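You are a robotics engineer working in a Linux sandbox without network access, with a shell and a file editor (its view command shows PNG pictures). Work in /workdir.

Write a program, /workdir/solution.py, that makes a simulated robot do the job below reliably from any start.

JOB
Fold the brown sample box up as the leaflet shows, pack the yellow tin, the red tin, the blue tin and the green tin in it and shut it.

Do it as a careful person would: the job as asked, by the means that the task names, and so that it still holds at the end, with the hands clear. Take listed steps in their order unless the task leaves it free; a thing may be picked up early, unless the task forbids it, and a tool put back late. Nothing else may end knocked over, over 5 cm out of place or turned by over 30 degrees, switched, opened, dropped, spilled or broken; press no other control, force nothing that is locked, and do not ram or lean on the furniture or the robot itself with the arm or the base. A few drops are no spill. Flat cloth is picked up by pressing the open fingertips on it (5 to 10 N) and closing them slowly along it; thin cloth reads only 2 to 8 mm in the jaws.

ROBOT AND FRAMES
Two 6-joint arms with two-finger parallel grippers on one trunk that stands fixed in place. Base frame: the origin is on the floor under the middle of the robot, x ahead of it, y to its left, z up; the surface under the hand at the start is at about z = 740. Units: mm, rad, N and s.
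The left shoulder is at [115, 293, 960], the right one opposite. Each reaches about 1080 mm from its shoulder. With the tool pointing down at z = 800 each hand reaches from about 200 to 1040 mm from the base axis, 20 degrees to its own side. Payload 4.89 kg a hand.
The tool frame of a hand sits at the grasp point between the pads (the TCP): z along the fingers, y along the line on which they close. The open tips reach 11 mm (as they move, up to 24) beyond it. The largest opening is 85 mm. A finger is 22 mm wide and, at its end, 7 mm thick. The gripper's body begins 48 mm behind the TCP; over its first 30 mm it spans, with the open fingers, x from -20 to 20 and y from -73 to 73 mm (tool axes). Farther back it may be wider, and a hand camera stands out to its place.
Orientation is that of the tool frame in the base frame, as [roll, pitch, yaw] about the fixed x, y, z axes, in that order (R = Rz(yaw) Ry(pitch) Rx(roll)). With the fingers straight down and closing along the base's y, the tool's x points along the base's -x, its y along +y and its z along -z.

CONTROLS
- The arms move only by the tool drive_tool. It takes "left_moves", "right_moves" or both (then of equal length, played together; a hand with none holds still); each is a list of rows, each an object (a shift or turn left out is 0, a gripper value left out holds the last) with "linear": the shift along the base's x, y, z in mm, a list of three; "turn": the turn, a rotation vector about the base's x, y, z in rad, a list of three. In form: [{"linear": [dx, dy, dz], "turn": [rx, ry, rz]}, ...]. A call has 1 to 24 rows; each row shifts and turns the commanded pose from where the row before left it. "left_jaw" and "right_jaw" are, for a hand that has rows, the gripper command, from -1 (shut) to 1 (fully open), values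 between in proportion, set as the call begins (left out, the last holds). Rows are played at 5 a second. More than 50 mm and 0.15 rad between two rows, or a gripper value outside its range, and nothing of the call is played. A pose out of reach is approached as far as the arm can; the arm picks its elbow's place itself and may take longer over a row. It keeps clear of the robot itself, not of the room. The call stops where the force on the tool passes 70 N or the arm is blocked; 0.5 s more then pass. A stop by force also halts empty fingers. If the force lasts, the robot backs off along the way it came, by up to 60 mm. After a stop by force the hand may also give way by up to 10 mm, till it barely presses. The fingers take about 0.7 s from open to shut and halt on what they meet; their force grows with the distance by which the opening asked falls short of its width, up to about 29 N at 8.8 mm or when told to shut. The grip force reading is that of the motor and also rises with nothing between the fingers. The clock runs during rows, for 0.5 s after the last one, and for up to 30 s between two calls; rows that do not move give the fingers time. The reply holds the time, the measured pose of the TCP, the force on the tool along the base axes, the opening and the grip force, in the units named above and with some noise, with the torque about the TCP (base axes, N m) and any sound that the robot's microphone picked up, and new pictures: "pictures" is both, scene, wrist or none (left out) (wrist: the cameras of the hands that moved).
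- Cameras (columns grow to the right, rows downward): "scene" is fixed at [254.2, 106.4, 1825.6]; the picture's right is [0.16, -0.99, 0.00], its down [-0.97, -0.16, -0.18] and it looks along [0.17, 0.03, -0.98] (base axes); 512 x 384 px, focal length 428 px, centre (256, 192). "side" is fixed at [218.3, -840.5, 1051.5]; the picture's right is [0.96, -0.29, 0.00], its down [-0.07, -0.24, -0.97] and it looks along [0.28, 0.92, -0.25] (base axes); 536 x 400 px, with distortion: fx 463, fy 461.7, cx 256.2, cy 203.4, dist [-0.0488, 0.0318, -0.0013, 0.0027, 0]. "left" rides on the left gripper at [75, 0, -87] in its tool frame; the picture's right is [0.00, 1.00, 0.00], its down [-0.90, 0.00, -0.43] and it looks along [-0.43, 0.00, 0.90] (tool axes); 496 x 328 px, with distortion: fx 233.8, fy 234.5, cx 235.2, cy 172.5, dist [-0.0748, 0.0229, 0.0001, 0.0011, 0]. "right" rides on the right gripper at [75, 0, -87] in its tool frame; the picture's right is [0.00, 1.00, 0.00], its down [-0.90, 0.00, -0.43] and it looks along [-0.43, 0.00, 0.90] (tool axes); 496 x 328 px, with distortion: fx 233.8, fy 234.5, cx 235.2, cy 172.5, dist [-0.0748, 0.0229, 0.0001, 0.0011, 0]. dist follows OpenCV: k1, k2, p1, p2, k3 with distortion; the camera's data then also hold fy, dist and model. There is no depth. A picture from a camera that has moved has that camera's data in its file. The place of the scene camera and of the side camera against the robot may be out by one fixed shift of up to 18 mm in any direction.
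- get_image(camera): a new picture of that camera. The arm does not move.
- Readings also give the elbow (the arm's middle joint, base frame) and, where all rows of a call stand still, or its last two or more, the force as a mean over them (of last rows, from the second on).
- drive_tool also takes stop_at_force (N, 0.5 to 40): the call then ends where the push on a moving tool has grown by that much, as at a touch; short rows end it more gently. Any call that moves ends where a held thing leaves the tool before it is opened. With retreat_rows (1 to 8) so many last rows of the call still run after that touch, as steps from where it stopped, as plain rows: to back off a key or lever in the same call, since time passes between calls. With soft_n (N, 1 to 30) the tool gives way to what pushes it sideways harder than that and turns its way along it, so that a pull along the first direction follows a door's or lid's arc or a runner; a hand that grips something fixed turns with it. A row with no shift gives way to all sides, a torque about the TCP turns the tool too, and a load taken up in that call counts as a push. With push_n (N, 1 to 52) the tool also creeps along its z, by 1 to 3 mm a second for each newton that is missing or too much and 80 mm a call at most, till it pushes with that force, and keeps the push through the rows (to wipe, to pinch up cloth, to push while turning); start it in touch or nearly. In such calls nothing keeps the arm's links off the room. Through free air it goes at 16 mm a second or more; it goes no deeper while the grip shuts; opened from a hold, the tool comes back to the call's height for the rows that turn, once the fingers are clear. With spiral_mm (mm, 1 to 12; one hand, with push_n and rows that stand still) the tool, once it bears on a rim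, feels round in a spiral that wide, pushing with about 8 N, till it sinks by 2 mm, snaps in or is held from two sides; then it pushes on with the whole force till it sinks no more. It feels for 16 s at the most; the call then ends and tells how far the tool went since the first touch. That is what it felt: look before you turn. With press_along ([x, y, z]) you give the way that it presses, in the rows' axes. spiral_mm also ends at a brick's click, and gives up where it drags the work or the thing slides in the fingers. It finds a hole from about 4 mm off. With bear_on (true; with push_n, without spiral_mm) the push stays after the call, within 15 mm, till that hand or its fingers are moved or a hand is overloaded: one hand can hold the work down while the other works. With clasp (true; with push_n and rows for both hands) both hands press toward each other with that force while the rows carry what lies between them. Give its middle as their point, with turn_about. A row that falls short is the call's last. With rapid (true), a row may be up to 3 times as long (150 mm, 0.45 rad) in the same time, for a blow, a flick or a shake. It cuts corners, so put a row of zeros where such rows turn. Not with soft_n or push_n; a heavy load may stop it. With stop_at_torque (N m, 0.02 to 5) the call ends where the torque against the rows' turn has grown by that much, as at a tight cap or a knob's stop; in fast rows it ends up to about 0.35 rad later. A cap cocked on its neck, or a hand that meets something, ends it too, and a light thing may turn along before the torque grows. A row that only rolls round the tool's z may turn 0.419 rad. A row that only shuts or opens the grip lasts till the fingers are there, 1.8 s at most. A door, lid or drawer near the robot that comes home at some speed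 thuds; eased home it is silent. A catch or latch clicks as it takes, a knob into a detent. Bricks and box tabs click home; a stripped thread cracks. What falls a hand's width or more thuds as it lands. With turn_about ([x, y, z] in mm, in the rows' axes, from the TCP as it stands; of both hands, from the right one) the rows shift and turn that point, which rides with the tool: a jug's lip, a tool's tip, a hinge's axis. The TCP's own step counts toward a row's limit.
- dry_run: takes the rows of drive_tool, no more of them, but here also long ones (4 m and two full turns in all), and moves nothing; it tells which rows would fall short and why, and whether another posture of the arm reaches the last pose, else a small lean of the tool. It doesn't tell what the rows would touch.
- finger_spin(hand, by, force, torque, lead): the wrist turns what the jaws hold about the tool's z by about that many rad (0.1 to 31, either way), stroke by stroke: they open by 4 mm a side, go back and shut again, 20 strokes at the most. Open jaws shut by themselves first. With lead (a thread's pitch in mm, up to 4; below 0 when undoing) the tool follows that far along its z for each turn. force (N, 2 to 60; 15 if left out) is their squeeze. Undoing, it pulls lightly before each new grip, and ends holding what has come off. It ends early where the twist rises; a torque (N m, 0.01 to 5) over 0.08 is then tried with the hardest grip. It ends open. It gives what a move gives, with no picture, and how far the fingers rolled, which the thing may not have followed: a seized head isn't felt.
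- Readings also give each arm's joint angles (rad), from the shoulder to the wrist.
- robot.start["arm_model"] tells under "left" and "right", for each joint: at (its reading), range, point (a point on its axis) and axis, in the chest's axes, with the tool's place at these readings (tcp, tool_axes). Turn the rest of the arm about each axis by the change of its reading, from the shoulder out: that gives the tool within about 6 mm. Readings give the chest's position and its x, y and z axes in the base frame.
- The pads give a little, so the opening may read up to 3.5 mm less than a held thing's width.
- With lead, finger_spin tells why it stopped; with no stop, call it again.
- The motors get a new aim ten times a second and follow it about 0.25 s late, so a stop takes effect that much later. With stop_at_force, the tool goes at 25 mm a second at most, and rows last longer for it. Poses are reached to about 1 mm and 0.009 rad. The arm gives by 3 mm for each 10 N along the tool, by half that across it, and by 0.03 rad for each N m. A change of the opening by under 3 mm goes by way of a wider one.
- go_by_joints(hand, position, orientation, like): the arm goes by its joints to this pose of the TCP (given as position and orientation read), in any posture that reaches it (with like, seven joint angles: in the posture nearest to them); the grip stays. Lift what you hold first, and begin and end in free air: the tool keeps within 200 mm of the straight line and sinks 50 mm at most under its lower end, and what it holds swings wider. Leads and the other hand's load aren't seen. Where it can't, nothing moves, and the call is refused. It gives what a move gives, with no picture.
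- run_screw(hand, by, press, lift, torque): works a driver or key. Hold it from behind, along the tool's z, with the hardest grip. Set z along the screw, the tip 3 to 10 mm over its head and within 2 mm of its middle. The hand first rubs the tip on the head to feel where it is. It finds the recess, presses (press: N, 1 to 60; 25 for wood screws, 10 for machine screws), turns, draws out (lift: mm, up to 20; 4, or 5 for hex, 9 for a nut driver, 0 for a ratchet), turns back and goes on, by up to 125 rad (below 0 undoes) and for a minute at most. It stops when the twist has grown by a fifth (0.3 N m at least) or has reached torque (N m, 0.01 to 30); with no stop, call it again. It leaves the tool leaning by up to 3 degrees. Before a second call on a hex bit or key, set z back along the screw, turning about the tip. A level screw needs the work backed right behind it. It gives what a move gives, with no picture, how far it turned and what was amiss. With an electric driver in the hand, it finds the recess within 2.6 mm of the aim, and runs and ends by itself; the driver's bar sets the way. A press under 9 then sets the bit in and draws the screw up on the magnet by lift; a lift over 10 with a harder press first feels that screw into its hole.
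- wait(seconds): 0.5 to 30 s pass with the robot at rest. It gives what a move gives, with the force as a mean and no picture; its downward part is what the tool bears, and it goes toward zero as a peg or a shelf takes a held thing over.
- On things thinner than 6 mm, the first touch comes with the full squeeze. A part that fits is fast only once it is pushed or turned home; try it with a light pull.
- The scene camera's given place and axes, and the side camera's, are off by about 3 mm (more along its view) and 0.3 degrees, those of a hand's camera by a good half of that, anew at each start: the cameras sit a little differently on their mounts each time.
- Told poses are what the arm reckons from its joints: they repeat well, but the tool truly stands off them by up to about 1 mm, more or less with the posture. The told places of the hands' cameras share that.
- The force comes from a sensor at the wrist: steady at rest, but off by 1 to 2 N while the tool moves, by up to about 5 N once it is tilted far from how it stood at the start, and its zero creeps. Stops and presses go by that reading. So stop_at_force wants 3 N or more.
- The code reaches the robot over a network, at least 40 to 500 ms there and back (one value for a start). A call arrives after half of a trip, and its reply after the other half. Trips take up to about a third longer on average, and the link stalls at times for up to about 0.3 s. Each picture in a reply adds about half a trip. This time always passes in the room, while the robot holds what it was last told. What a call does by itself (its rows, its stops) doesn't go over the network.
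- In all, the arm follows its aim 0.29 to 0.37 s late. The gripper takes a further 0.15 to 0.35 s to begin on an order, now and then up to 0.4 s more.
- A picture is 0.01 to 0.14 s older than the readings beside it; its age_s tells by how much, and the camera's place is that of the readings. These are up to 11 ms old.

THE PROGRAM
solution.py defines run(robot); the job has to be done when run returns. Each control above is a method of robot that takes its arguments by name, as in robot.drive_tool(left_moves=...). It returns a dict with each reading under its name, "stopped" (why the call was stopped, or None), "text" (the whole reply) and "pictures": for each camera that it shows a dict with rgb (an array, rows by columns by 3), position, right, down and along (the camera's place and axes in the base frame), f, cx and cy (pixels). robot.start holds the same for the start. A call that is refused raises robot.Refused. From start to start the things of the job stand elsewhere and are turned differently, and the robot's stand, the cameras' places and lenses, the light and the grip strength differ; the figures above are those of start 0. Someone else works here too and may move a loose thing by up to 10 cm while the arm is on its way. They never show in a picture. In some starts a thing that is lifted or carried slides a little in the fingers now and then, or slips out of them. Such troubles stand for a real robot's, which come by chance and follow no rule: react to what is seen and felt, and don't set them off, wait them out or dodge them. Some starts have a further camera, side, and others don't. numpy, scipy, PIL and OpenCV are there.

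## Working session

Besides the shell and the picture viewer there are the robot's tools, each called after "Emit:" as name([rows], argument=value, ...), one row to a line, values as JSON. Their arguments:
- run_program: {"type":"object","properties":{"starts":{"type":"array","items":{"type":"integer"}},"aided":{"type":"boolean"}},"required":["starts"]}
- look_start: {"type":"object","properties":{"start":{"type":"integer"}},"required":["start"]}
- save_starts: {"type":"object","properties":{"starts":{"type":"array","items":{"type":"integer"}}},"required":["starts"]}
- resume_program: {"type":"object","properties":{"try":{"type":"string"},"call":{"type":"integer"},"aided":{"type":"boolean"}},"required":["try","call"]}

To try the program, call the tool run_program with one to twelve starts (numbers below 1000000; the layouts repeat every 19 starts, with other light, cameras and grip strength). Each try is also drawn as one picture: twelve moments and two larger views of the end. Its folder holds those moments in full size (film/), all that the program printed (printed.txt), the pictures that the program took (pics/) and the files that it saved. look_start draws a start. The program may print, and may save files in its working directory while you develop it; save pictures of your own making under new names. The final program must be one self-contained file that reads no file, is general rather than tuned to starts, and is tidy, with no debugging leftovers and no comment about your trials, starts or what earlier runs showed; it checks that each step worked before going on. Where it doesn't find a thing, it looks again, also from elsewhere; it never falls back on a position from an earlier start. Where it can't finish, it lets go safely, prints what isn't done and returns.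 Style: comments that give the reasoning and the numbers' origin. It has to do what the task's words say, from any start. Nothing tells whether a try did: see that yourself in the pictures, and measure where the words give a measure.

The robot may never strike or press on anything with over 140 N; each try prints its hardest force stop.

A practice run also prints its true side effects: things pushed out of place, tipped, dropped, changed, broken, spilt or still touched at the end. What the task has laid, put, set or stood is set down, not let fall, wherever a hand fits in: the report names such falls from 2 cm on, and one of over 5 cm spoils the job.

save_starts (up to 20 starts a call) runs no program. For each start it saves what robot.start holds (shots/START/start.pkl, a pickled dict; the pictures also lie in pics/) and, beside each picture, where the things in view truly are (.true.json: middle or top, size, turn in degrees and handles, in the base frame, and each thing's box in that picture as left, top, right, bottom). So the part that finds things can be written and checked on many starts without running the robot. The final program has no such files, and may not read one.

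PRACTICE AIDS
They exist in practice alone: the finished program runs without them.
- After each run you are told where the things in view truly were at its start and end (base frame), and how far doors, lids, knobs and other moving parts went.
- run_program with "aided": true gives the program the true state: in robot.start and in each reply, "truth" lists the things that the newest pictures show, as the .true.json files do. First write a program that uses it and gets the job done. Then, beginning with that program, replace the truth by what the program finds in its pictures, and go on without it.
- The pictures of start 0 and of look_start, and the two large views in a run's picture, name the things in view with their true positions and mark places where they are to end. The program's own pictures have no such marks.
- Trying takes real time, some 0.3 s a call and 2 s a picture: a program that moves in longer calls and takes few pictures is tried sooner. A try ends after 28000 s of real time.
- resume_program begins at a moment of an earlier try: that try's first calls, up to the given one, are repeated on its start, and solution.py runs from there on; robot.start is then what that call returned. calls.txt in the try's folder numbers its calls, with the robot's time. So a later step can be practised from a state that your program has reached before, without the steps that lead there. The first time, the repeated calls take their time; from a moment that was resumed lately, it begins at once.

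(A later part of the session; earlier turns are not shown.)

```bash
cd /workdir && cat sol/a_base.py sol/b_vision.py sol/c_things.py
```

```text
"""Fold the sample box as its leaflet shows, pack the four tins and shut the lid.

One hand holds the card while the other folds. The box is found, and each fold is checked, by
fitting a hinged model of the card to its outline against the green mat. Lengths are in mm and
angles in degrees. The box frame has its origin on the mat under the middle of the box's floor,
X across the sides, Y toward the front wall and z up.
"""
import cv2
import numpy as np
from scipy.spatial.transform import Rotation

TABLE = 740.0  # height of the mat in the base frame
UP = np.array([0.0, 0.0, 1.0])
DOWN = np.diag([-1.0, 1.0, -1.0])  # tool at yaw 0: fingers down, closing along y, camera toward -x


class Trouble(Exception):
    """A step did not work."""


class Lost(Trouble):
    """The box is not where it was."""


def turn(axis, degrees):
    return Rotation.from_rotvec(np.radians(degrees) * np.asarray(axis, float)).as_matrix()


def rx(degrees):
    return turn([1, 0, 0], degrees)


def rz(degrees):
    return turn(UP, degrees)


def cos(degrees):
    return np.cos(np.radians(degrees))


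def sin(degrees):
    return np.sin(np.radians(degrees))


def heading(vector):
    return np.degrees(np.arctan2(vector[1], vector[0]))


def wrap(degrees, middle=0.0):
    return (degrees - middle + 180) % 360 - 180 + middle


class Frame:
    """A place and a turn on the mat."""

    def __init__(self, x, y, angle):
        self.x, self.y, self.angle = float(x), float(y), float(wrap(angle))
        self.origin = np.array([x, y, TABLE], float)
        self.axes = rz(angle)

    def out(self, points):
        return self.origin + np.asarray(points, float) @ self.axes.T

    def into(self, points):
        return (np.asarray(points, float) - self.origin) @ self.axes

    def shifted(self, dx, dy):
        return Frame(*self.out([dx, dy, 0])[:2], self.angle)

    def gap(self, other):
        """How far a point of the box is displaced between the two frames, at the most."""
        return np.hypot(self.x - other.x, self.y - other.y) + 150 * abs(sin(wrap(self.angle - other.angle) / 2)) * 2


BASE = Frame(0, 0, 0)


# ---------------------------------------------------------------- the card

CARD = 2.6  # thickness; the creases lie in the card's middle plane


def mirrored(half):
    return half + [(-x, y) for x, y in reversed(half)]


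def card_panels():
    """name: (parent, point on the crease, direction away from it, convex outline), as measured on the flat blank."""
    panels = {
        'floor': (None, None, None, mirrored([(86.5, -69), (86.5, 69)])),
        'front wall': ('floor', (0, 69), (0, 1), mirrored([(86.5, 69), (86.5, 117.4)])),
        'wall top': ('front wall', (0, 117.4), (0, 1), mirrored([(83, 117.4), (83, 124)])),
        'inner wall': ('wall top', (0, 124), (0, 1), mirrored([(83, 124), (80, 170)])),
        'back wall': ('floor', (0, -69), (0, -1), mirrored([(86.5, -117), (86.5, -69)])),
        'lid': ('back wall', (0, -117), (0, -1), mirrored([(82, -245), (82, -117)])),
        'flap': ('lid', (0, -245), (0, -1), mirrored([(66, -285), (77, -245)])),
    }
    for s in (1, -1):
        for name, parent, point, out, outline in [
            ('side', 'floor', (86.5, 0), (1, 0), [(86.5, -66), (134.5, -66), (134.5, 66), (86.5, 66)]),
            ('front ear', ('side', s), (0, 66), (0, 1), [(89, 66), (132, 66), (132, 107), (121, 126), (89, 126)]),
            ('back ear', ('side', s), (0, -66), (0, -1), [(89, -66), (132, -66), (132, -101), (121, -121), (89, -121)]),
            ('tab', 'inner wall', (0, 170), (0, 1), [(29, 170), (66, 170), (63, 173.5), (32, 173.5)]),
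            ('wing', 'lid', (82, 0), (1, 0), [(82, -124), (93, -127), (104, -135), (114, -149), (121.5, -167),
                                               (121.5, -223), (82, -238)]),
        ]:
            panels[name, s] = (parent, (s * point[0], point[1]), (s * out[0], out[1]), [(s * x, y) for x, y in outline])
    return panels


PANELS = card_panels()
BACK_CREASE = np.array([0, -69, CARD / 2])


def card_shape(folds, tipped=False):
    """The corners of both faces of each panel in the box frame, for the given crease angles.

    A tipped box lies on its back wall and lid, with the floor raised about its back crease.
    """
    placed, shape = {}, []
    for name, (parent, point, out, outline) in PANELS.items():
        if parent is None:
            axes = rx(folds['back wall'] if tipped else 0.0)
            shift = BACK_CREASE - axes @ BACK_CREASE
        else:
            point = np.array([*point, CARD / 2])
            fold = turn([out[1], -out[0], 0], folds.get(name, 0.0))
            axes, shift = placed[parent]
            axes, shift = axes @ fold, shift + axes @ (point - fold @ point)
        placed[name] = axes, shift
        shape.append(np.array([(x, y, z) for z in (0, CARD) for x, y in outline]) @ axes.T + shift)
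    return shape


# ---------------------------------------------------------------- pictures

class Picture:
    """A picture with its camera, and with how card-like or mat-like each pixel is."""

    def __init__(self, data, name, mount=(0, 0, 0)):
        self.name = name
        self.data = data
        self.axes = np.array([data['right'], data['down'], data['along']], float)
        self.place = np.array(data['position'], float) + np.asarray(mount) @ self.axes
        self.rgb = cv2.GaussianBlur(np.asarray(data['rgb'], np.float32), (0, 0), 0.7)
        red, green, blue = np.moveaxis(self.rgb, 2, 0)
        # Red less green changes in proportion across an edge, so it places the edge. Ratios do not
        # depend on the light's strength, so they tell card (about +0.1) from mat (about -0.13).
        # A warm light raises them all; grey things then stay at least 0.12 above the mat.
        self.redness = red - green
        ratio = self.redness / (red + green + 20)
        limit = max(-0.055, np.median(np.append(ratio[ratio < -0.03], -0.13)) + 0.065)
        self.mat = (ratio < limit) & (blue - green < 0.4 * (green - red)) & (blue < 235)  # not the arms' blue caps
        self.card = (ratio > 0.025) & (red - blue > 0.12 * (red + blue + 20))
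        self.likeness = self.card.astype(np.float32) - self.mat

    def pixels(self, points, mount=(0, 0, 0)):
        """Where base-frame points show, as array indices (column, row); far outside if out of view."""
        local = (points - self.place) @ self.axes.T - mount
        depth = np.maximum(local[..., 2], 1.0)
        x, y = local[..., 0] / depth, local[..., 1] / depth
        r2 = x * x + y * y
        k1, k2, p1, p2, k3 = self.data.get('dist', np.zeros(5))
        within = np.minimum(r2, 2.5)  # the lens model holds within the picture alone
        gain = 1 + within * (k1 + within * (k2 + within * k3)) + 2 * (p1 * y + p2 * x) * (r2 < 2.5)
        u = self.data['f'] * (x * gain + p2 * within) + self.data['cx']
        v = self.data.get('fy', self.data['f']) * (y * gain + p1 * within) + self.data['cy']
        return np.clip(np.stack([u, v], -1) - 0.5, -3000, 3000)

    def top_view(self, image, middle, half, cell, z=0.0):
        """The image laid on the level plane z above the mat: rows run along x, columns along y."""
        steps = [np.arange(-(h // cell), h // cell + 1) * cell for h in np.broadcast_to(half, 2)]
        x, y = np.meshgrid(middle[0] + steps[0], middle[1] + steps[1], indexing='ij')
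        return sample(image, self.pixels(np.stack([x, y, np.full(x.shape, TABLE + z)], -1)))


def sample(image, pixels):
    """The image's values at a 2-D array of pixels; 0 outside it."""
    return cv2.remap(image.astype(np.float32), pixels.astype(np.float32), None, cv2.INTER_LINEAR)


def fill(size, polygons):
    mask = np.zeros(size, np.uint8)
    for corners in polygons:
        cv2.fillConvexPoly(mask, cv2.convexHull(np.round(corners * 16).astype(np.int32)), 1, shift=4)
    return mask


def search_box(picture, shape, guess, reach, turns, cell=4):
    """The frame near the guess in which the box's outline has card inside and mat round it."""
    half = 340  # the flat blank reaches 293 from its origin
    view = picture.top_view(picture.likeness, guess.origin, reach + half, cell)
    size = 2 * (half // cell) + 1
    best = (-np.inf, guess)
    for angle in guess.angle + np.asarray(turns):
        shadows = []
        for corners in shape:  # raised panels hide the part of the mat that lies behind them
            ray = Frame(guess.x, guess.y, angle).out(corners) - picture.place
            on_mat = picture.place + ray * (TABLE - picture.place[2]) / np.minimum(ray[:, 2:], -30)
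            shadows.append((on_mat - guess.origin)[:, 1::-1] / cell + size // 2)
        inside = fill((size, size), shadows)
        ring = cv2.dilate(inside, np.ones((9, 9))) - inside
        rim = inside - cv2.erode(inside, np.ones((9, 9)))
        score = cv2.matchTemplate(view, (0.15 * inside + rim - 1.15 * ring).astype(np.float32), cv2.TM_CCORR)
        i, j = np.unravel_index(score.argmax(), score.shape)
        if score[i, j] > best[0]:
            best = (score[i, j], Frame(guess.x + (i - score.shape[0] // 2) * cell,
                                       guess.y + (j - score.shape[1] // 2) * cell, angle))
    return best[1]


def search_fold(pictures, frame, folds, tipped, name):
    """The angle of one crease at which the box's outline agrees best with the pictures."""
    def agreement(angle):
        shape = card_shape({**folds, name: angle}, tipped)
        return sum(p.likeness[fill(p.mat.shape, [p.pixels(frame.out(c)) for c in shape]) > 0].sum() for p in pictures)

    # Of angles that look alike, as when the panel shows against other card, the expected one is kept.
    expected = folds.get(name, 0.0)
    return max(expected + np.arange(-120, 61, 5.0), key=lambda a: agreement(a) - 4 * abs(a - expected) if a > -25 else -np.inf)


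def outline_edges(picture, frame, shape, width):
    """Points of the box's outline and the card's edge found within width pixels of each.

    Gives each point as two corners (indices) and a share between them, its outward direction in
    the picture and the edge's pixel; last comes the number of points that the picture can judge.
    """
    pixels = [picture.pixels(frame.out(corners)) for corners in shape]
    covered = fill(picture.mat.shape, pixels)
    first, second, share, start = [], [], [], 0
    for corners in pixels:
        hull = cv2.convexHull(corners.astype(np.float32), clockwise=False, returnPoints=False)[:, 0]
        for a, b in zip(hull, np.roll(hull, -1)):
            count = int(min(np.linalg.norm(corners[b] - corners[a]), 400) / 4)
            first += [start + a] * count
            second += [start + b] * count
            share += list((np.arange(count) + 0.5) / max(count, 1))
        start += len(corners)
    first, second, share = np.array(first, int), np.array(second, int), np.array(share)[:, None]
    corners, pixels = frame.out(np.vstack(shape)), np.vstack(pixels)
    at = picture.pixels(corners[first] * (1 - share) + corners[second] * share)
    along = pixels[second] - pixels[first]
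    outward = along[:, ::-1] * [1, -1] / np.linalg.norm(along, axis=1, keepdims=True)

    steps = np.arange(-width - 3, width + 3.1, 0.5)
    line = at[:, None] + outward[:, None] * steps[:, None]
    height, breadth = covered.shape
    in_view = ((at > 4) & (at < [breadth - 5, height - 5])).all(1)
    exposed = in_view & (sample(covered, line[:, (steps > 1.9) & (steps < 5.1)]).max(1) < 0.3)
    redness, likeness = sample(picture.redness, line), sample(picture.likeness, line)
    # An edge has card 3 pixels inside and mat 3 pixels outside; it lies where the redness falls fastest.
    fall = (redness[:, 4:-8] - redness[:, 8:-4]) * ((likeness[:, :-12] > 0.5) & (likeness[:, 12:] < -0.5))
    peak = (fall * (1 - 0.3 * np.abs(steps[6:-6]) / width)).argmax(1)
    weight = np.maximum(fall - 0.5 * fall.max(1, keepdims=True), 0) * (np.abs(np.arange(fall.shape[1]) - peak[:, None]) < 5)
    found = exposed & (weight.sum(1) > 0)
    offset = (weight @ steps[6:-6]) / (weight.sum(1) + 1e-9)
    # Mat inside the outline speaks against it. Card outside it says little, as wood has the same colour.
    inside, outside = likeness[:, np.abs(np.abs(steps) - 3) < 0.1].T
    counts = exposed * np.maximum(found | (inside < -0.5), 0.25 * (np.minimum(inside, outside) > 0.5))
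    edge = at + outward * offset[:, None]
    return first[found], second[found], share[found], outward[found], edge[found], counts.sum()


class Fit:
    """The box's frame, the named crease angles and the named cameras' shifts that suit the pictures best."""

    def __init__(self, pictures, frame, folds, tipped=False, creases=(), cameras=()):
        self.creases, self.cameras, self.tipped = list(creases), list(cameras), tipped
        self.folds = dict(folds)
        start = np.array([frame.x, frame.y, frame.angle] + [folds.get(c, 0.0) for c in creases] + [0.0] * 3 * len(cameras))
        # What the pictures leave open stays as it was thought to be. A hand camera sits within about
        # 2 mm of its told place, the scene camera within 18.
        spread = np.array([30, 30, 10] + [20] * len(creases) + [12 if c == 'scene' else 2 for c in cameras for _ in 'xyz'], float)
        values = start.copy()
        for width in (14, 8, 5, 3, 3):
            shape = self.take(values)
            edges = [outline_edges(picture, self.frame, shape, width) for picture in pictures]
            for _ in range(2):
                misses = self.misses(values, pictures, edges)
                slopes = np.array([self.misses(values + d, pictures, edges) - misses
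                                   for d in 0.1 * np.eye(len(values))]).T / 0.1
                weight = 1 / (1 + (misses / (width / 4)) ** 2) ** 2
                normal = slopes.T @ (slopes * weight[:, None]) + np.diag(spread ** -2)
                values = values - np.linalg.solve(normal, slopes.T @ (weight * misses) + (values - start) / spread ** 2)
        self.hits = int((np.abs(self.misses(values, pictures, edges)) < 2).sum())
        self.share = self.hits / max(sum(e[-1] for e in edges), 1)
        doubt = np.sqrt(np.diag(np.linalg.inv(normal)))  # for an error of one pixel at each point
        self.doubt = dict(zip(self.creases, doubt[3:]))
        self.sharp = self.hits > 40 and doubt[:2].max() < 1.0

    def good(self, expected):
        """A box that seems to have left its expected frame needs the better proof."""
        return self.sharp and self.share > (0.6 if self.frame.gap(expected) < 12 else 0.75)

    def take(self, values):
        self.frame = Frame(*values[:3])
        self.folds.update(zip(self.creases, values[3:]))
        self.mounts = dict(zip(self.cameras, values[3 + len(self.creases):].reshape(-1, 3)))
        return card_shape(self.folds, self.tipped)

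    def misses(self, values, pictures, edges):
        corners = np.vstack(self.take(values))
        corners = self.frame.out(corners)
        misses = []
        for picture, (first, second, share, outward, edge, _) in zip(pictures, edges):
            at = picture.pixels(corners[first] * (1 - share) + corners[second] * share, self.mounts.get(picture.name, np.zeros(3)))
            misses.append(((at - edge) * outward).sum(1))
        return np.concatenate(misses)


TIN_HUES = {'yellow': (42, 14), 'red': (4, 16), 'blue': (228, 25), 'green': (135, 45)}  # hue and its spread
TIN_TOP = 23.0  # a tin is 20 high and stands on the tray (4), in the box (2.6) or on the mat


def find_tin(picture, colour, middle, half):
    """The best match for a tin's lid near middle, as (score, place in the base frame); 1 is a perfect score.

    The lid is a coloured disc of radius 18 with a white stripe 11 wide across it.
    """
    hue, saturation, value = np.moveaxis(cv2.cvtColor(picture.rgb / 255, cv2.COLOR_RGB2HSV), 2, 0)
    wanted, spread = TIN_HUES[colour]
    strength = saturation * np.clip(1.5 - np.abs(wrap(hue - wanted)) / spread, 0, 1) * (value > 0.15)
    cell = 1.5
    view = picture.top_view(strength, middle, half, cell, TIN_TOP)
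    x, y = np.mgrid[-15:16, -15:16] * cell
    lids = [cv2.GaussianBlur(((np.hypot(x, y) < 18) & (np.abs(x * cos(a) + y * sin(a)) > 5.5)).astype(np.float32), (0, 0), 1.2)
            for a in range(0, 180, 15)]
    scores = np.max([cv2.matchTemplate(view, lid, cv2.TM_CCOEFF_NORMED) for lid in lids], 0)
    scores *= np.clip(cv2.blur(view, (21, 21))[15:-15, 15:-15] / 0.12, 0, 1)  # a faint tint is no tin
    index = np.array(np.unravel_index(scores.argmax(), scores.shape))
    return scores.max(), np.array([*(middle[:2] + (index - np.array(scores.shape) // 2) * cell), TABLE])


class Mat:
    """How far each place on the mat is from its edge and from other things than the box."""

    MIDDLE, HALF, CELL = np.array([500.0, -150.0]), np.array([400, 650]), 5

    def __init__(self, pictures, frame, shape):
        green = np.any([p.top_view(p.mat, self.MIDDLE, self.HALF, self.CELL) > 0.5 for p in pictures], 0).astype(np.uint8)
        green = cv2.morphologyEx(green, cv2.MORPH_OPEN, np.ones((2, 2)))
        box = cv2.dilate(fill(green.shape, [self.cells(frame.out(c))[:, ::-1] for c in shape]), np.ones((5, 5)))
        # Closing bridges the lines printed on the mat; the hull cuts off where the box overhangs its edge.
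        joined = cv2.morphologyEx(green | box, cv2.MORPH_CLOSE, np.ones((4, 4)))
        parts = cv2.connectedComponents(cv2.morphologyEx(joined, cv2.MORPH_OPEN, np.ones((5, 5))))[1]
        free = (parts == parts[tuple(self.cells(frame.origin).astype(int))]).astype(np.uint8)
        free &= fill(free.shape, [np.argwhere(free & green)[:, ::-1]])
        self.distance = self.CELL * (cv2.distanceTransform(free, cv2.DIST_L2, 5) - cv2.distanceTransform(1 - free, cv2.DIST_L2, 5))
        self.widest = self.MIDDLE - self.HALF + self.CELL * np.argwhere(self.distance > self.distance.max() - 8).mean(0)

    def cells(self, points):
        return (points[..., :2] - self.MIDDLE + self.HALF) / self.CELL

    def room(self, points):
        """The distance at base-frame points; below 0 off the free mat."""
        cells = np.clip(np.round(self.cells(points)).astype(int), 0, np.array(self.distance.shape) - 1)
        return self.distance[cells[..., 0], cells[..., 1]]
```

```bash
cd /workdir && cat sol/d_hands.py sol/z_dev.py extra.py; cat mk lg lgs
```

```text
# ---------------------------------------------------------------- the hands

def tool(yaw=0.0, lean=0.0):
    """Fingers down, turned by yaw, with the wrist leaning toward +Y.

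    At yaw 0 the jaws close along Y and the camera is toward -X; at yaw -90 the camera is toward +Y.
    """
    return rx(-lean) @ rz(yaw) @ DOWN


def tip_reach(width):
    """How far the fingertips reach past the TCP: they swing on 57 mm links, from 11 mm when open to 24 when shut."""
    return 24 - 57.15 + np.sqrt(57.15 ** 2 - (width / 2 - 5.5) ** 2)


class Arms:
    """Both hands and the robot's last reply. Paths and readings are in the frame self.box."""

    def __init__(self, robot):
        self.robot, self.reply, self.box = robot, robot.start, BASE
        self.clicks = 0  # heard so far; only the inner wall's two tabs click
        self.left, self.right = Hand(self, 'left', 1), Hand(self, 'right', -1)

    def other(self, hand):
        return self.right if hand is self.left else self.left

    def drive(self, paths, step=45.0, rest=0, **options):
        """Plays each hand's poses, in rows of at most step mm, then rest still rows. Tells whether a touch ended it."""
        paths = {hand: hand.in_rows(path, step) for hand, path in paths.items()}
        count = max(len(path) for path in paths.values()) + rest
        paths = {hand: path + path[-1:] * (count - len(path)) for hand, path in paths.items()}
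        for first in range(0, count, 24):
            call = {}
            for hand, path in paths.items():
                call[hand.name + '_moves'] = [hand.row_to(pose) for pose in path[first:first + 24]]
                call[hand.name + '_jaw'] = hand.jaw / 42.5 - 1
            self.note(self.robot.drive_tool(**call, **options))
            stopped = self.reply['stopped'] or ('out of reach' if 'out of reach' in self.reply['text'] else None)
            if not stopped:
                continue
            for hand in paths:
                hand.sync()
            if 'held thing left' in stopped:  # card that both fingers touched has sprung away: go on from here
                gaps = [max(hand.rows_apart(hand.pose, path[k], step) for hand, path in paths.items())
                        for k in range(first, min(first + 24, count))]
                nearest = first + int(np.argmin(gaps))
                return self.drive({hand: path[nearest:] for hand, path in paths.items()}, step, **options)
            if 'stop_at_force' in options and 'limit' not in stopped and stopped != 'out of reach':
                return True
            raise Trouble(stopped)
        return False

    def wait(self, seconds):
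        self.note(self.robot.wait(seconds=seconds))

    def note(self, reply):
        self.reply = reply
        self.clicks += reply['text'].count('click')


class Hand:
    """One arm. A point is (place of the fingertips, tool axes); a pose is the same for the TCP in the base frame."""

    def __init__(self, arms, name, side):
        self.arms, self.name, self.side = arms, name, side
        self.foot = np.array(arms.reply['arm_model'][name]['point'][0][:2])  # the arm's upright first axis
        self.jaw = self.width = min(self.read('width'), 85.0)  # the opening asked for, and the one the fingers have
        self.zero = np.zeros(3)
        self.pressing = None  # the spot on which the hand holds the box down
        self.sync()

    def read(self, what):
        return self.arms.reply[f'{self.name}_{what}']

    def sync(self):
        """Takes the measured pose for the commanded one."""
        self.pose = np.array(self.read('position'), float), Rotation.from_euler('xyz', self.read('orientation')).as_matrix()

    def tip(self):
        along = Rotation.from_euler('xyz', self.read('orientation')).as_matrix()[:, 2]
        return self.arms.box.into(self.read('position') + along * tip_reach(self.read('width')))

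    def force(self):
        return (self.read('ft_force') - self.zero) @ self.arms.box.axes

    def tare(self):
        self.zero = np.array(self.read('ft_force'))

    def reach(self, points):
        """How far base-frame points lie within the ring, 330 to 870 mm from its foot, where the upright tool works well."""
        radius = np.linalg.norm(points[..., :2] - self.foot, axis=-1)
        return np.minimum(radius - 330, 870 - radius)

    def mid_yaw(self, place):
        """The yaw at which the last joint is in the middle of its +-175 degrees; the wrist is 133 off the arm's plane."""
        out = place[:2] - self.foot
        return heading(out) + self.side * np.degrees(np.arcsin(min(133 / np.linalg.norm(out), 1)))

    def possible_yaw(self, yaw, tip):
        """The yaw nearest to the given one that the last joint allows there, with 7 degrees to spare."""
        middle = self.mid_yaw(self.arms.box.out(tip)) - self.arms.box.angle
        return middle + np.clip(wrap(yaw - middle), -168, 168)

    @staticmethod
    def rows_apart(a, b, step):
        return max(np.linalg.norm(b[0] - a[0]) / step, Rotation.from_matrix(b[1] @ a[1].T).magnitude() / 0.145)

    def in_rows(self, path, step):
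        poses = []
        for a, b in zip([self.pose] + path, path):
            count = max(int(np.ceil(self.rows_apart(a, b, step) - 1e-6)), 1)
            swing = Rotation.from_matrix(b[1] @ a[1].T).as_rotvec()
            poses += [(a[0] + (b[0] - a[0]) * share, Rotation.from_rotvec(swing * share).as_matrix() @ a[1])
                      for share in np.arange(1, count + 1) / count]
        return poses

    def row_to(self, pose):
        row = {'linear': np.round(pose[0] - self.pose[0], 4).tolist(),
               'turn': np.round(Rotation.from_matrix(pose[1] @ self.pose[1].T).as_rotvec(), 6).tolist()}
        self.pose = pose
        return row

    def poses(self, points, corner=(0, 0), frame=None, width=None):
        """corner is the spot of the fingertips, in the tool's x and y, that goes through the points."""
        frame = frame or self.arms.box
        return [(frame.out(tip - axes @ [*corner, tip_reach(width or self.width)]), frame.axes @ axes) for tip, axes in points]

    def move(self, points, width=None, **options):
        if width is not None:
            self.jaw = self.width = width
        return self.arms.drive({self: self.poses(points)}, **options)

    def shift(self, x=0.0, y=0.0, z=0.0, **options):
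        return self.arms.drive({self: [(self.pose[0] + self.arms.box.axes @ [x, y, z], self.pose[1])]}, **options)

    def open(self, width):
        self.jaw = self.width = width
        self.shift(rest=4)

    def pinch(self, least, most, what):
        """Shuts the jaws and checks that they hold something of the right thickness."""
        self.jaw = 0.0
        self.shift(rest=5)
        self.check_grip(least, most, what)
        self.width = self.read('width')

    def check_grip(self, least, most, what):
        if not least <= self.read('width') <= most:
            raise Trouble(f"the {self.name} hand does not hold the {what}: its jaws read {self.read('width')} mm")

    def route(self, tip, axes, over, frame=None):
        """Poses up to the height over, across and down to the point, turning the way that the last joint allows."""
        ends = []
        for place, turned in (self.pose, *self.poses([(tip, axes)], frame=frame)):
            tip = place + turned[:, 2] * tip_reach(self.width)
            across = np.cross(-UP, turned[:, 2])
            lean = across / max(np.linalg.norm(across), 1e-9) * np.arccos(np.clip(-turned[2, 2], -1, 1))
            yaw = heading((Rotation.from_rotvec(-lean).as_matrix() @ turned @ DOWN)[:, 0])
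            ends.append(np.array([*tip, *lean, wrap(yaw, self.mid_yaw(place - 220 * turned[:, 2]))]))
        high = [np.array([*end[:2], max(end[2], TABLE + over), *end[3:]]) for end in ends]
        count = 1 + int(max(np.linalg.norm(high[1][:3] - high[0][:3]) / 44, np.linalg.norm((high[1] - high[0])[3:] * [1, 1, 1, np.pi / 180]) / 0.14))
        stations = list(np.linspace(*high, count + 1)) + ends[1:]
        return self.poses([(s[:3] - BASE.origin, Rotation.from_rotvec(s[3:6]).as_matrix() @ tool(s[6])) for s in stations], frame=BASE)

    def travel(self, tip, axes, over, width=None, frame=None):
        self.lift_off()
        if width is not None:
            self.jaw = self.width = width
        self.arms.drive({self: self.route(tip, axes, over, frame)}, rest=1)
        self.sync()

    def touch(self, depth, what):
        """Comes down slowly till the fingers, or what they hold, bear on something."""
        self.tare()
        if not self.shift(z=-depth, step=1.5, stop_at_force=5):
            raise Trouble(f'the {self.name} hand does not feel the {what}')

    def press(self, spot, force):
        """Keeps pressing on what lies just under the fingers."""
        self.touch(18, 'card')
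        self.pressing = spot
        self.shift(rest=3, push_n=force, bear_on=True, press_along=[0, 0, -1])
        self.sync()

    def lift_off(self):
        """Ends a press. The commanded pose lies some 10 mm under the measured one then, by the arm's give."""
        if self.pressing:
            self.pressing = None
            self.shift(z=24, step=8, rest=1)
            self.sync()


class Flap:
    """A panel that lies flat on the mat and is folded up by the narrow side of the fingertips.

    crease is the point of the crease where the work is done, out the direction to the free edge.
    """

    def __init__(self, hand, crease, out, length, axes):
        self.hand, self.length, self.axes = hand, length, axes
        self.crease, self.out = np.array([*crease, 0.0]), np.array([*out, 0.0])

    def point(self, u, z):
        """The fingers' side (11 from their middle) at u from the crease."""
        return self.crease + self.out * (11 + u) + z * UP, self.axes

    def round_crease(self, radius, angle):
        """The fingers' corner against the panel's underside, which is half the card's thickness off the crease."""
        return self.point(radius * cos(angle) + CARD / 2 * sin(angle), radius * sin(angle) + CARD / 2 * (1 - cos(angle)))

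    def push(self):
        return self.hand.force() @ self.out

    def pry(self, start, angle):
        """Lifts the free edge from the start angle by friction: the fingers press on it toward the crease and swing up."""
        hand = self.hand
        start = start if start > 6 else 0
        hand.move([self.point(self.length + 8, z) for z in (12, 6, 4)], step=25, rest=2)
        hand.tare()
        if not hand.shift(z=-8, step=0.6, stop_at_force=3):
            raise Trouble('no mat beside the edge to be lifted')
        self.crease[2] = hand.tip()[2]
        if self.crease[2] > 2.2:
            raise Trouble('the fingers came down on the card, not beside it')
        hand.shift(z=1)
        # The tips skim 0.3 over the mat: pressed on it they would stick. A fresh crease takes 4 N at the edge,
        # and the fingers' friction is about 0.5, so they must press with over 8 N. The arm gives 0.4 mm a newton.
        edge = self.length * cos(start)
        u = edge - 3
        hand.move([self.point(self.length + 4, 0.3), self.point(u, 0.3)], step=3, rest=2)
        while self.push() < 10.5:
            u -= max(0.8, (12 - self.push()) / 2.5)
            if u < edge - 15:
                raise Trouble('the edge to be lifted is not there')
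            hand.move([self.point(u, 0.3)], rest=2)
        edge = (hand.tip() - self.crease) @ self.out - 11
        radius, self.length = min(u, edge - 4.5) / cos(start), edge / cos(start)

        def swing(angles):
            hand.move([(tip - radius * sin(start) * UP, axes) for tip, axes in (self.round_crease(radius, a) for a in angles)], rest=2)
            return np.linalg.norm(hand.force()) > 2.5

        reached = start + 28
        lifted = swing(start + np.array([2, 6, 12, 20, 28]))
        if lifted and angle > reached + 8:
            lifted, reached = swing(np.linspace(reached + 8, angle, 4)), angle
        clear = self.length + 6
        hand.move([self.point(clear * cos(a), clear * sin(a)) for a in np.linspace(reached, 10, 4)] + [self.point(clear, 3)], step=15)
        if not lifted:
            raise Trouble('the edge slipped off the fingers')

    def fold(self, angle, radius, seconds, along):
        """Goes under the lifted panel, along mm farther in Y, pushes it over to the angle and holds it there."""
        self.crease[1] += along
        length = self.length
        self.hand.move([self.point(length + 6, 3)], step=25)
        self.hand.move([self.point(length * u, z) for u, z in ((0.88, 3), (0.72, 0.3 * length), (0.5, 0.48 * length))], step=6)
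        self.hand.move([self.round_crease(radius, a) for a in [*range(90, angle, 10), angle]], step=8)
        self.hand.arms.wait(seconds)
        self.hand.move([self.round_crease(radius, a) for a in range(angle - 10, 99, -15)] + [self.point(5, length + 20)], step=14)


# ---- development wrapper (not part of the final program)
import inspect, pickle, base64, builtins, traceback, time as _time
np.set_printoptions(precision=1, suppress=True, linewidth=200)
_log = open('log.txt', 'w')
def log(*a): _log.write(' '.join(str(x) for x in a) + '\n'); _log.flush()
def print(*a): log('!!', *a); builtins.print(*a)
SHORT={'left side':'S+','right side':'S-','left front ear':'fe+','right front ear':'fe-','front wall':'FW','wall top':'WT','inner wall':'IW','left back ear':'be+','right back ear':'be-','back wall':'BW','lid':'Lid','left lid wing':'w+','right lid wing':'w-','lid flap':'Fl'}
def short(k): return {'side':'S','front ear':'fe','back ear':'be','wing':'w'}[k[0]]+'+-'[k[1]<0] if isinstance(k,tuple) else SHORT.get(k,SHORT.get('lid '+k))
class Spy:
    def __init__(s, robot): s.r=robot; s.start=robot.start; s.Refused=robot.Refused; s.n=0; s.job=None; s.T={}; s.t=0
    def where(s):
        f=[x for x in inspect.stack(0)[2:] if x.function not in('drive','move','shift','<lambda>','attempt','run','<module>','wait','picture','<listcomp>','go')]
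        return '/'.join('%s:%d'%(x.function,x.lineno) if k==0 else x.function for k,x in enumerate(f[:2]))
    def truth(s,r):
        T=r.get('truth')
        if not T: return
        for t in (T['things'] if isinstance(T,dict) else T): s.T[t['name'].replace('brown sample box ','')]=dict(t,at=s.n)
    def told(s):
        o=[]; b=s.T.get('brown sample box')
        if b and b['at']>=s.n-1:
            c=np.array(b['centre']); 
            if b['tilt']>5: c=c-rz(b['yaw']+180)@(BACK_CREASE+rx(b['tilt'])@[0,69,0])
            o.append('err %s %.0f tilt %s;'%(s.job.box.into(c)[:2],wrap(b['yaw']+180-s.job.box.angle),b['tilt']))
        return ' '.join(o+['%s %.0f'%(v,s.T[k]['now']) for k,v in SHORT.items() if k in s.T and s.T[k]['at']>=s.n-1 and abs(s.T[k]['now'])>.7])
    def drive_tool(s,**k):
        s.n+=1; r=s.r.drive_tool(**k); j=s.job; j.reply=r; s.t=r['time']
        hs=[h for h in j.hands if h.name+'_moves' in k]
        snd=[l for l in r['text'].split('\n') if not l.startswith(('left','right','chest','time','stopped','stops so')) or 'out of reach' in l]
        st=str(r['stopped'] or '')
        log('#%d t%.0f %s'%(s.n,r['time'],s.where()),*['|%s %s F%s w%.1f'%(h.name[0],h.tip(),h.force().round().astype(int),h.read('width')) for h in hs],*['o%s'%h.force().round().astype(int) for h in j.hands if h not in hs and h.pressing],
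            ('touch' if 'changed by' in st else 'left-tool' if 'held thing' in st else 'STOP '+st[:200]) if st else '',' '.join(snd)[:250])
        return r
    def wait(s,**k): s.n+=1; r=s.r.wait(**k); s.t=r['time']; return r
    def get_image(s,**k):
        s.n+=1; r=s.r.get_image(**k); s.truth(r); s.t=r.get('time',s.t); return r
    def side(s,tag=''):
        if 'side' in s.start['pictures'] or RESUME:
            try: s.get_image(camera='side'); log('  T #%d'%s.n,tag,s.told())
            except Exception as e: log('no side',e)
_fit=Job.fit
def fit(self,pictures,creases=()):
    f=_fit(self,pictures,creases); old=self.box; self.box=f.frame; sp=self.robot
    log('  L #%d %s'%(sp.n,pictures[0].name),'(%.1f %.1f %.1f) gap %.1f n%d %.2f'%(f.frame.x,f.frame.y,f.frame.angle,f.frame.gap(old),f.hits,f.share),'' if f.good(old) else 'BAD','tipped'*f.tipped,*['%s=%.0f~%.0f'%(short(c),f.folds[c],f.doubt[c]) for c in creases],'| T',sp.told())
    pickle.dump(dict(pics=[(p.data,p.name,self.mounts.get(p.name,(0,0,0))) for p in pictures],box=(old.x,old.y,old.angle),folds=self.folds,tipped=self.tipped,creases=creases,T=sp.T),open('look%03d.pkl'%sp.n,'wb'))
    self.box=old
    return f
Job.fit=fit
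_tins=Job.tins_in
def tins_in(self,picture,middle,half):
    t=_tins(self,picture,middle,half); sp=self.robot
    log('  tins #%d %s'%(sp.n,picture.name),*['%s %s err %s'%(c,self.box.into(p)[:2],(np.array(sp.T[c+' tin']['centre'])-p) if c+' tin' in sp.T else '') for c,p in t.items()])
    return t
Job.tins_in=tins_in
def run(robot):
    sp=Spy(robot); job=Job(sp); sp.job=job; skip=0
    if RESUME:
        st=pickle.loads(base64.b64decode(RESUME)); skip=st['k']; job.box=Frame(*st['box']); job.mat=Mat.__new__(Mat); job.mat.distance=cv2.imdecode(st['mat'],0)-60.; job.mat.widest=st['widest']
        for a in('folds','tipped','mounts','packed'): setattr(job,a,st[a])
        for h in job.hands: h.pose,h.jaw,h.width,h.pressing,h.zero=st[h.name]
        job.first_side=lambda:st['first']
    first=[0]; fs=job.first_side
    def first_side(): first[0]=fs(); return first[0]
    job.first_side=first_side
    try:
        for k,(name,step) in enumerate(job.steps()):
            if k<skip: continue
            if k>=STOP: break
            log('== %d %s (call %d, t %.0f)'%(k,name,sp.n,sp.t))
            if job.mat is not None:
                st=dict(k=k,first=first[0],box=(job.box.x,job.box.y,job.box.angle),mat=cv2.imencode('.png',np.clip(job.mat.distance+60,0,255).astype(np.uint8))[1],widest=job.mat.widest,**{a:getattr(job,a) for a in('folds','tipped','mounts','packed')},**{h.name:(h.pose,h.jaw,h.width,h.pressing,h.zero) for h in job.hands})
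                pickle.dump(st,open('state%02d.pkl'%k,'wb'))
            if k==1: log('mounts',job.mounts,'widest',job.mat.widest)
            ok=job.attempt(name,step)
            if SIDE and k>0 or not ok: sp.side()
            if not ok: print('Not done:',name); return
        job.stand_by(*job.hands,away=300); print('done' if STOP>30 else 'stopped early')
    except Exception:
        print(traceback.format_exc())
_drive=Arms.drive
def drive(self,*a,**k):
    r=_drive(self,*a,**k); fn=[f.function for f in inspect.stack(0)]
    if any(f in fn for f in WATCH) and not any(f in fn for f in('travel','stand_by','hold')):
        sp=self.robot; sp.get_image(camera='side'); log('    A',' '.join('%s %.0f'%(SHORT[k],sp.T[k]['now']) for k in WK if k in sp.T and sp.T[k]['at']>=sp.n-1))
    return r
Arms.drive=drive
WATCH=('crease_wall_top','roll_inner_wall'); WK=('front wall','wall top','inner wall')
#!/bin/bash
# mk final | mk dev [STOP] [SIDE] [statefile]
cd /workdir
if [ $1 = final ]; then cat sol/[a-e]_*.py > solution.py; else
cat sol/[a-e]_*.py sol/z_dev.py > solution.py
echo "STOP=${2:-99}; SIDE=${3:-0}" >> solution.py
if [ -n "$4" ]; then echo "RESUME='$(base64 -w0 $4)'" >> solution.py; else echo "RESUME=None" >> solution.py; fi
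[ -f extra.py ] && cat extra.py >> solution.py
fi
python -c "import ast;ast.parse(open('solution.py').read())"; wc -l solution.py
#!/bin/bash
# lg RUN START [from-step to-step]
cd /workdir; f=$(ls -d runs/$(printf %03d $1)_start$2)/log.txt
awk -v a=${3:-0} -v b=${4:-99} '/^==/{k=$2} k>=a&&k<=b' $f | sed 's/  */ /g; s/\[ /[/g; s/ \]/]/g; s/\. /  /g; s/\.\]/]/g; s/  */ /g'
#!/bin/bash
# compact log: lgs RUN START from to
./lg "$@" | sed -E 's/ t[0-9]+ / /; s/\/_run_code//; s/roll_inner_wall/roll/g; s/latch_tabs/latch/g; s/crease_wall_top/cwt/g; s/ o\[[-0-9 ]+\]//' | grep -v "travel\|stand_by" | awk '/^ A/{printf " ||%s",$0;next}{printf "\n%s",$0}' | cut -c1-170; echo
```

```bash
cd /workdir && sed -n 1,330p sol/e_job.py
```

```text
# ---------------------------------------------------------------- the job

class Stage:
    """What a part of the job needs of the box's place, in the box frame.

    spots are (X, Y, free radius) on the mat; left and right are the (X, Y) over which those wrists work.
    """

    def __init__(self, angles, spots, left, right):
        self.angles, self.spots, self.work = angles, spots, {'left': left, 'right': right}

    def margin(self, job, places, angle):
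        """By how many mm the tightest need is met, with the box's origin at each of the places."""
        def at(x, y):
            return places + (rz(angle) @ [x, y, 0])[:2]

        return np.min([job.mat.room(at(x, y)) - radius for x, y, radius in self.spots]
                      + [hand.reach(at(x, y)) for hand in job.hands for x, y in self.work[hand.name]], 0)

    def best_frame(self, job):
        """The box's present frame if that will do, else a near one with room to spare."""
        here = job.box.origin[:2]
        if self.angles[0] - 2 <= job.box.angle <= self.angles[-1] + 2 and self.margin(job, here, job.box.angle) > 3:
            return job.box
        places = np.mgrid[330:680:5, -400:100:5].reshape(2, -1).T.astype(float)
        scores = np.array([np.minimum(self.margin(job, places, a), 25) - 0.02 * np.linalg.norm(places - here, axis=1)
                           for a in self.angles])
        a, k = np.unravel_index(scores.argmax(), scores.shape)
        return Frame(*places[k], self.angles[a])


# The fingers come down some 20 beyond each free edge, and lie low in front of the front wall to roll it.
FRONT_STAGE = Stage((-10, -5, 0, 5, 10),
                    [(s * x, y, r) for s in (1, -1) for x, y, r in
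                     [(150, 0, 25), (132, 126, 10), (0, 195, 25), (40, 250, 10), (121, -223, 5), (66, -285, 5)]],
                    left=[(-150, -25), (87, 118), (-87, 118), (0, 195), (87, 0)], right=[(150, 25), (47, 0), (0, -225)])
# Turned a little to the left, the box keeps the right wrist out of line with its elbow when the tool lies level.
BACK_STAGE = Stage((5, 10),
                   [(s * x, y, r) for s in (1, -1) for x, y, r in
                    [(86, 69, 20), (0, 110, 10), (140, -183, 25), (0, -305, 25), (40, -390, 5)]] + [(165, -183, 10)],
                   left=[(-140, -183), (-60, -183), (48, 65), (-48, 65)], right=[(-87, -113), (140, -183), (0, -330), (0, 65)])

FROM_AFAR = turn([0, 1, 0], 45) @ tool(90)  # the right hand's wrist leans out over the far side
FRONT_WALL = 65.5  # Y of the middle of the finished front wall, which is 9.5 thick
SLOTS = [(32, -26), (-32, -26), (32, 21), (-32, 21)]  # for the tins: clear of where the wings and the flap come down
TIN_GRIP = 34, 44  # what the jaws read on a tin, which is 40 across


class Job(Arms):
    def __init__(self, robot):
        super().__init__(robot)
        self.hands = (self.left, self.right)
        self.folds, self.tipped = dict.fromkeys(PANELS, 0.0), False  # the card's state, as last seen
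        self.mounts = {}  # how far each camera sits off its told place
        self.mat = None
        self.packed = set()

    # ------------------------------------------------------------ looking

    def picture(self, camera):
        return Picture(self.robot.get_image(camera=camera)['pictures'][camera], camera, self.mounts.get(camera, (0, 0, 0)))

    def survey(self):
        """Finds the blank, the cameras' true places and the free part of the mat."""
        pictures = self.search()
        # Seen from opposite sides, a camera's error moves the blank opposite ways, so both can be worked out.
        close = []
        for hand in self.hands:
            for yaw in (-90 * hand.side, 90 * hand.side):
                hand.travel(self.box.out([0, -56, 0]) * [1, 1, 0] + [0, -30 * sin(yaw), 190], tool(yaw), 190, 85, BASE)
                close.append(self.picture(hand.name))
            self.stand_by(hand, away=400)
        fits = [self.fit([picture]) for picture in close]
        self.box = fits[-1].frame
        if max(fit.frame.gap(self.box) for fit in fits) > 14:
            raise Trouble('the blank was moved while it was being measured')
        fit = Fit(close, self.box, {}, cameras=('left', 'right'))
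        if not fit.good(self.box):
            raise Trouble('the blank is not seen clearly')
        self.box, self.mounts = fit.frame, fit.mounts
        scene = self.picture('scene')
        self.mounts['scene'] = scene.axes @ (self.box.origin - self.fit([scene]).frame.origin)
        pictures = [Picture(p.data, p.name, self.mounts[p.name]) for p in [scene] + pictures + close]
        self.mat = Mat(pictures, self.box, card_shape({}))

    def search(self):
        """Seeks the box all over the bench and at any turn, with the hands aside. Gives the pictures taken."""
        self.drive({hand: hand.route(np.array([470, y, 300]), tool(), 300, BASE) for hand, y in zip(self.hands, (280, -520))}, rest=1)
        pictures = [self.picture(camera) for camera in ('scene', 'left', 'right')]
        shape = card_shape(self.folds, self.tipped)
        for picture in pictures:
            frame = search_box(picture, shape, Frame(480, -150, 0), np.array([260, 420]), np.arange(0, 360, 4))
            fit = Fit([picture], frame, self.folds, self.tipped)
            if fit.hits > 40 and fit.share > 0.55:
                self.box = fit.frame
                return pictures
        raise Trouble('the box is not to be seen')

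    def fit(self, pictures, creases=()):
        """The best fit of the box where it was, or up to 120 mm from there, and lying either way."""
        fits = []
        for tipped in [self.tipped] + [not self.tipped] * int(self.folds['back wall'] > 15 and not self.packed):
            found = search_box(pictures[0], card_shape(self.folds, tipped), self.box, 120, np.arange(-30, 31, 3))
            for frame in (self.box, found):
                folds = dict(self.folds)
                for name in creases:
                    folds[name] = search_fold(pictures, frame, folds, tipped, name)
                fits.append(Fit(pictures, frame, folds, tipped, creases))
        return max(fits, key=lambda fit: fit.hits * fit.share * (1.2 if fit is fits[0] else 1))

    def look(self, hand, *creases):
        """Finds the box and the named creases' angles with a hand's camera. Tells how far the box was off."""
        pictures = [self.picture(hand.name)]
        fit = self.fit(pictures, creases)
        if not fit.good(self.box):
            hand.shift(z=120, rest=2)
            pictures.insert(0, self.picture(hand.name))
            hand.shift(z=-120)
            fit = self.fit(pictures, creases)
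        if not fit.good(self.box):
            raise Lost('the box is not seen where it was')
        gap = fit.frame.gap(self.box)
        self.box, self.folds, self.tipped = fit.frame, fit.folds, fit.tipped
        return gap

    def view(self, hand, *creases, x=0):
        """Looks at the box from the hand's own end, where the other hand and the raised panels hide least."""
        toward = self.toward(hand)
        y, z = {1: (-110, 190), -1: (-270, 150)}[toward] if self.tipped else (85 * toward, max(130, self.over()))
        hand.travel(np.array([x, y, z]), tool(-90 * toward), self.over())
        return self.look(hand, *creases)

    # ------------------------------------------------------------ getting about

    def toward(self, hand):
        """1 if the box's front is toward the hand's arm, else -1."""
        return hand.side * (1 if abs(self.box.angle) < 90 else -1)

    def over(self):
        """A height at which the fingertips clear the card."""
        return max(80, max(corners[:, 2].max() for corners in card_shape(self.folds, self.tipped)) + 30)

    def stand_by(self, *hands, away=250):
        for hand in hands:
            hand.lift_off()
        height = max(150, self.over())
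        self.drive({hand: hand.route(np.array([470, self.box.y + hand.side * away, height]), tool(-90 * hand.side), height, BASE)
                    for hand in hands})

    def let_go(self):
        """Frees both hands from whatever they were doing and takes them out of the way."""
        for hand in self.hands:
            if not hand.pressing:
                hand.sync()
                if hand.jaw == 0 and hand.read('width') > TIN_GRIP[0]:  # a tin is set down first
                    hand.shift(z=8 - hand.tip()[2], step=4, stop_at_force=6)
                if hand.jaw < 8:
                    hand.open(min(hand.read('width') + 14, 85))
        for hand in sorted(self.hands, key=lambda hand: bool(hand.pressing)):
            hand.lift_off()
            hand.shift(z=max(self.over() - hand.tip()[2], 0), step=20)
        self.stand_by(*self.hands)

    def hold(self, holder, spot, axes, *creases):
        """Holds the card to the mat at a spot, while the other hand's camera tells where it lies."""
        worker = self.other(holder)
        if holder.pressing == spot and f'{holder.name}_still pressing with' in self.reply:
            return
        self.stand_by(*self.hands)
        for _ in range(3):
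            holder.travel(np.array([*spot, 70]), axes, self.over(), width=25)
            if self.view(worker, *creases) < 25:
                break
            self.stand_by(worker)
        holder.move([(np.array([*spot, 20]), axes)], step=25, rest=2)
        holder.press(spot, 30)  # on the mat (friction 0.35) this holds well against the 10 N of prying
        if self.look(worker, *creases) > 15:
            raise Trouble('the box was moved as the hand came down')

    def take_wall(self, hand, spot, axes, least, most):
        """Pinches a standing wall from above."""
        for _ in range(3):
            hand.travel(np.array([*spot, max(110, self.over())]), axes, self.over(), width=36)
            if self.look(hand) < 25:
                break
        hand.move([(np.array([*spot, z]), axes) for z in (62, 16)], step=25)
        hand.pinch(least, most, 'wall')

    def place_box(self, stage, spot, yaw, least, most):
        """Takes the box by a standing wall to a place that suits the stage."""
        for _ in range(3):
            goal = stage.best_frame(self)
            if goal.gap(self.box) < 12:
                return
            swing = wrap(goal.angle - self.box.angle)
            grip = np.array([*spot, 16])

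            def ease(choice):
                hand, yaw = choice
                start, end = self.box.out(grip), goal.out(grip)
                first = wrap(yaw + self.box.angle, hand.mid_yaw(start))
                return min(hand.reach(start), hand.reach(end), 3 * (170 - abs(first - hand.mid_yaw(start))),
                           3 * (170 - abs(first + swing - hand.mid_yaw(end))))

            hand, grip_yaw = max([(hand, y) for hand in self.hands for y in (yaw, yaw + 180)], key=ease)
            # A small turn is made with the card gliding on the mat. A big one needs more room than there is between
            # the leaflet and the robot's bench, so it is made above them, over the widest part of the mat.
            aloft = abs(swing) > 60
            self.stand_by(*self.hands, away=450 if aloft else 300)
            self.take_wall(hand, spot, tool(grip_yaw), least, most)
            middle = np.array([0, -56, 0])
            start, end = (np.array([*frame.out(middle)[:2], self.box.angle + a]) for frame, a in ((self.box, 0), (goal, swing)))
            legs = [start] + [np.array([*self.mat.widest, a]) for a in (start[2], end[2]) if aloft] + [end]
            frames = [Frame(*step).shifted(*-middle[:2]) for a, b in zip(legs, legs[1:])
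                      for step in np.linspace(a, b, 2 + int(abs(b[2] - a[2]) / 6))]
            lift = 190 if aloft else 3
            try:
                self.drive({hand: [hand.poses([(grip + lift * UP, tool(grip_yaw))], frame=frame)[0] for frame in frames]}, step=20)
                self.box = goal
            finally:
                hand.shift(z=-lift, step=12, rest=2)
            hand.open(36)
            hand.shift(z=self.over() + 20, step=30, rest=1)
            self.look(hand)
        raise Trouble('the box does not get to a place with room to fold it')

    # ------------------------------------------------------------ folding

    def first_side(self):
        """The side that is best folded where the blank lies: there must be mat beside it, within a hand's reach."""
        def ease(s):
            edge = self.box.out([s * 150, 0, 0])
            return min(self.mat.room(edge), max(hand.reach(edge) for hand in self.hands) / 2)

        return max((1, -1), key=ease)

    def fold_side(self, s):
        """Leaflet step 2. Card springs back by some 55 degrees, less the longer it is held."""
        side = 'side', s
        worker = max(self.hands, key=lambda hand: hand.reach(self.box.out([s * 150, 0, 0])))
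        holder = self.other(worker)
        toward = self.toward(holder)
        self.hold(holder, (-20 * s, 42 * toward), tool(-90 * toward, 45 * toward), side)
        flap = Flap(worker, (s * 86.5, 25 * toward), (s, 0), 48, tool(0 if abs(self.box.angle) < 90 else 180))
        worker.travel(*flap.point(56, 40), self.over(), width=30)
        if self.folds[side] < 24:
            flap.pry(self.folds[side], 62)
        self.folds[side] = 84
        flap.fold(148, 33, 10, -30 * toward)  # any farther and the ears, lying on the flat walls, would be bent back
        self.folds.update({('front ear', s): -3, ('back ear', s): -3})
        self.view(worker, side)
        if self.folds[side] < 80:  # on a side that leans out, the ear stands in the inner wall's way
            raise Trouble('the side does not stand upright')

    def fold_ear(self, hand, end, s):
        """Pinches an ear near its tip and rolls it round its upright crease, far enough past square to stay there."""
        ear = ('front ear' if end > 0 else 'back ear'), s
        radius = 52 if end > 0 else 47
        start = self.folds[ear] if self.folds[ear] > 20 else 0

        def point(angle, z=16, out=0):
            return (np.array([s * (87.5 + out - radius * sin(angle)), end * (66 + radius * cos(angle)), z]),
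                    tool(s * end * (angle - 90)))

        hand.travel(*point(start, 65, 5), self.over(), width=40)
        hand.move([point(start, 16, 5)], step=25)
        hand.jaw = hand.width = 0.0
        hand.move([point(start, 16, 5), point(start)], rest=4)
        hand.check_grip(1, 7, 'ear')
        self.folds[ear] = 86
        hand.move([point(a) for a in np.arange(163, start, -8)[::-1]], rest=10)
        hand.check_grip(1, 7, 'ear')
        hand.move([point(a) for a in np.linspace(155, 86, 10)])
        hand.open(20)
        self.view(hand, ear)
        if self.folds[ear] < 65:
            raise Trouble('the ear does not stay in')

    def fold_front_ear(self, s):
        """Leaflet step 3."""
        self.hold(self.right, (0, -40), tool(90, -45), ('front ear', s))
        self.fold_ear(self.left, 1, s)

    def raise_front_wall(self):
        """Leaflet step 4. A push would only bend the inner wall, so that is pinched and carries the front wall up."""
        hand = self.left
        self.hold(self.right, (0, -40), tool(90, -45), 'front wall')
        if self.folds['front wall'] > 30:
            return
        flap = Flap(hand, (0, 121), (0, 1), 49, tool(-90))
        hand.travel(*flap.point(57, 40), self.over(), width=10)
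        flap.pry(self.folds['inner wall'], 50)  # leaves the edge some 12 mm over the mat

        def point(wall, inner, out=0, up=0):
            """22 along the inner wall, for the front wall's and the inner wall's slopes."""
            return (np.array([0, 69 + flap.length - 49 + 52 * cos(wall) + 22 * cos(inner) + out,
                              2.2 + 52 * sin(wall) + 22 * sin(inner) + up]), tool(0, 90 - inner))

        hand.shift(z=50)
        hand.move([point(0, 45, 32, 50)], width=30)
        hand.move([point(0, 45, 32), point(0, 45)], step=15)
        hand.pinch(1, 7, 'inner wall')
        self.folds.update({'front wall': 44, 'wall top': 6, 'inner wall': 11})
        hand.move([point(a, 45 + 0.65 * a) for a in range(5, 90, 6)], step=10, rest=4)
        hand.move([point(a, a + 18) for a in range(80, 45, -8)], step=10)
        hand.move([point(48, 66)] * 3 + [point(48, 66, 18, 42)], width=40, step=20)
        self.view(hand, 'front wall')
        if self.folds['front wall'] < 30:
            raise Trouble('the front wall does not stay up')

    def crease_wall_top(self):
        """Leaflet step 5 needs two creases that lie 7 apart. Left to itself the inner one would take most of the bend,
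        and the outer one would spring the tabs out again. So the outer one is made first, with the inner one between the pads.
        """
        hand = self.left
        self.hold(self.right, (0, -40), tool(90, -45), 'front wall')

        def point(wall, bend, out=3):
            """out from the outer crease, for the front wall's slope and the bend there."""
            return (np.array([0, 69 + 48.4 * cos(wall) + out * cos(wall + bend), CARD / 2 + 48.4 * sin(wall) + out * sin(wall + bend)]),
                    tool(0, 90 - wall - bend))

        wall, bend = self.folds['front wall'], self.folds['wall top'] + self.folds['inner wall']
        hand.travel(*point(wall, bend, 75), self.over(), width=26)
        hand.move([point(wall, bend)], step=20)
        hand.pinch(1, 7, 'inner wall')
        self.folds.update({'wall top': 52, 'inner wall': 14})
        hand.move([point(*station) for station in np.linspace((wall, bend), (30, 112), 14)], rest=5)
```

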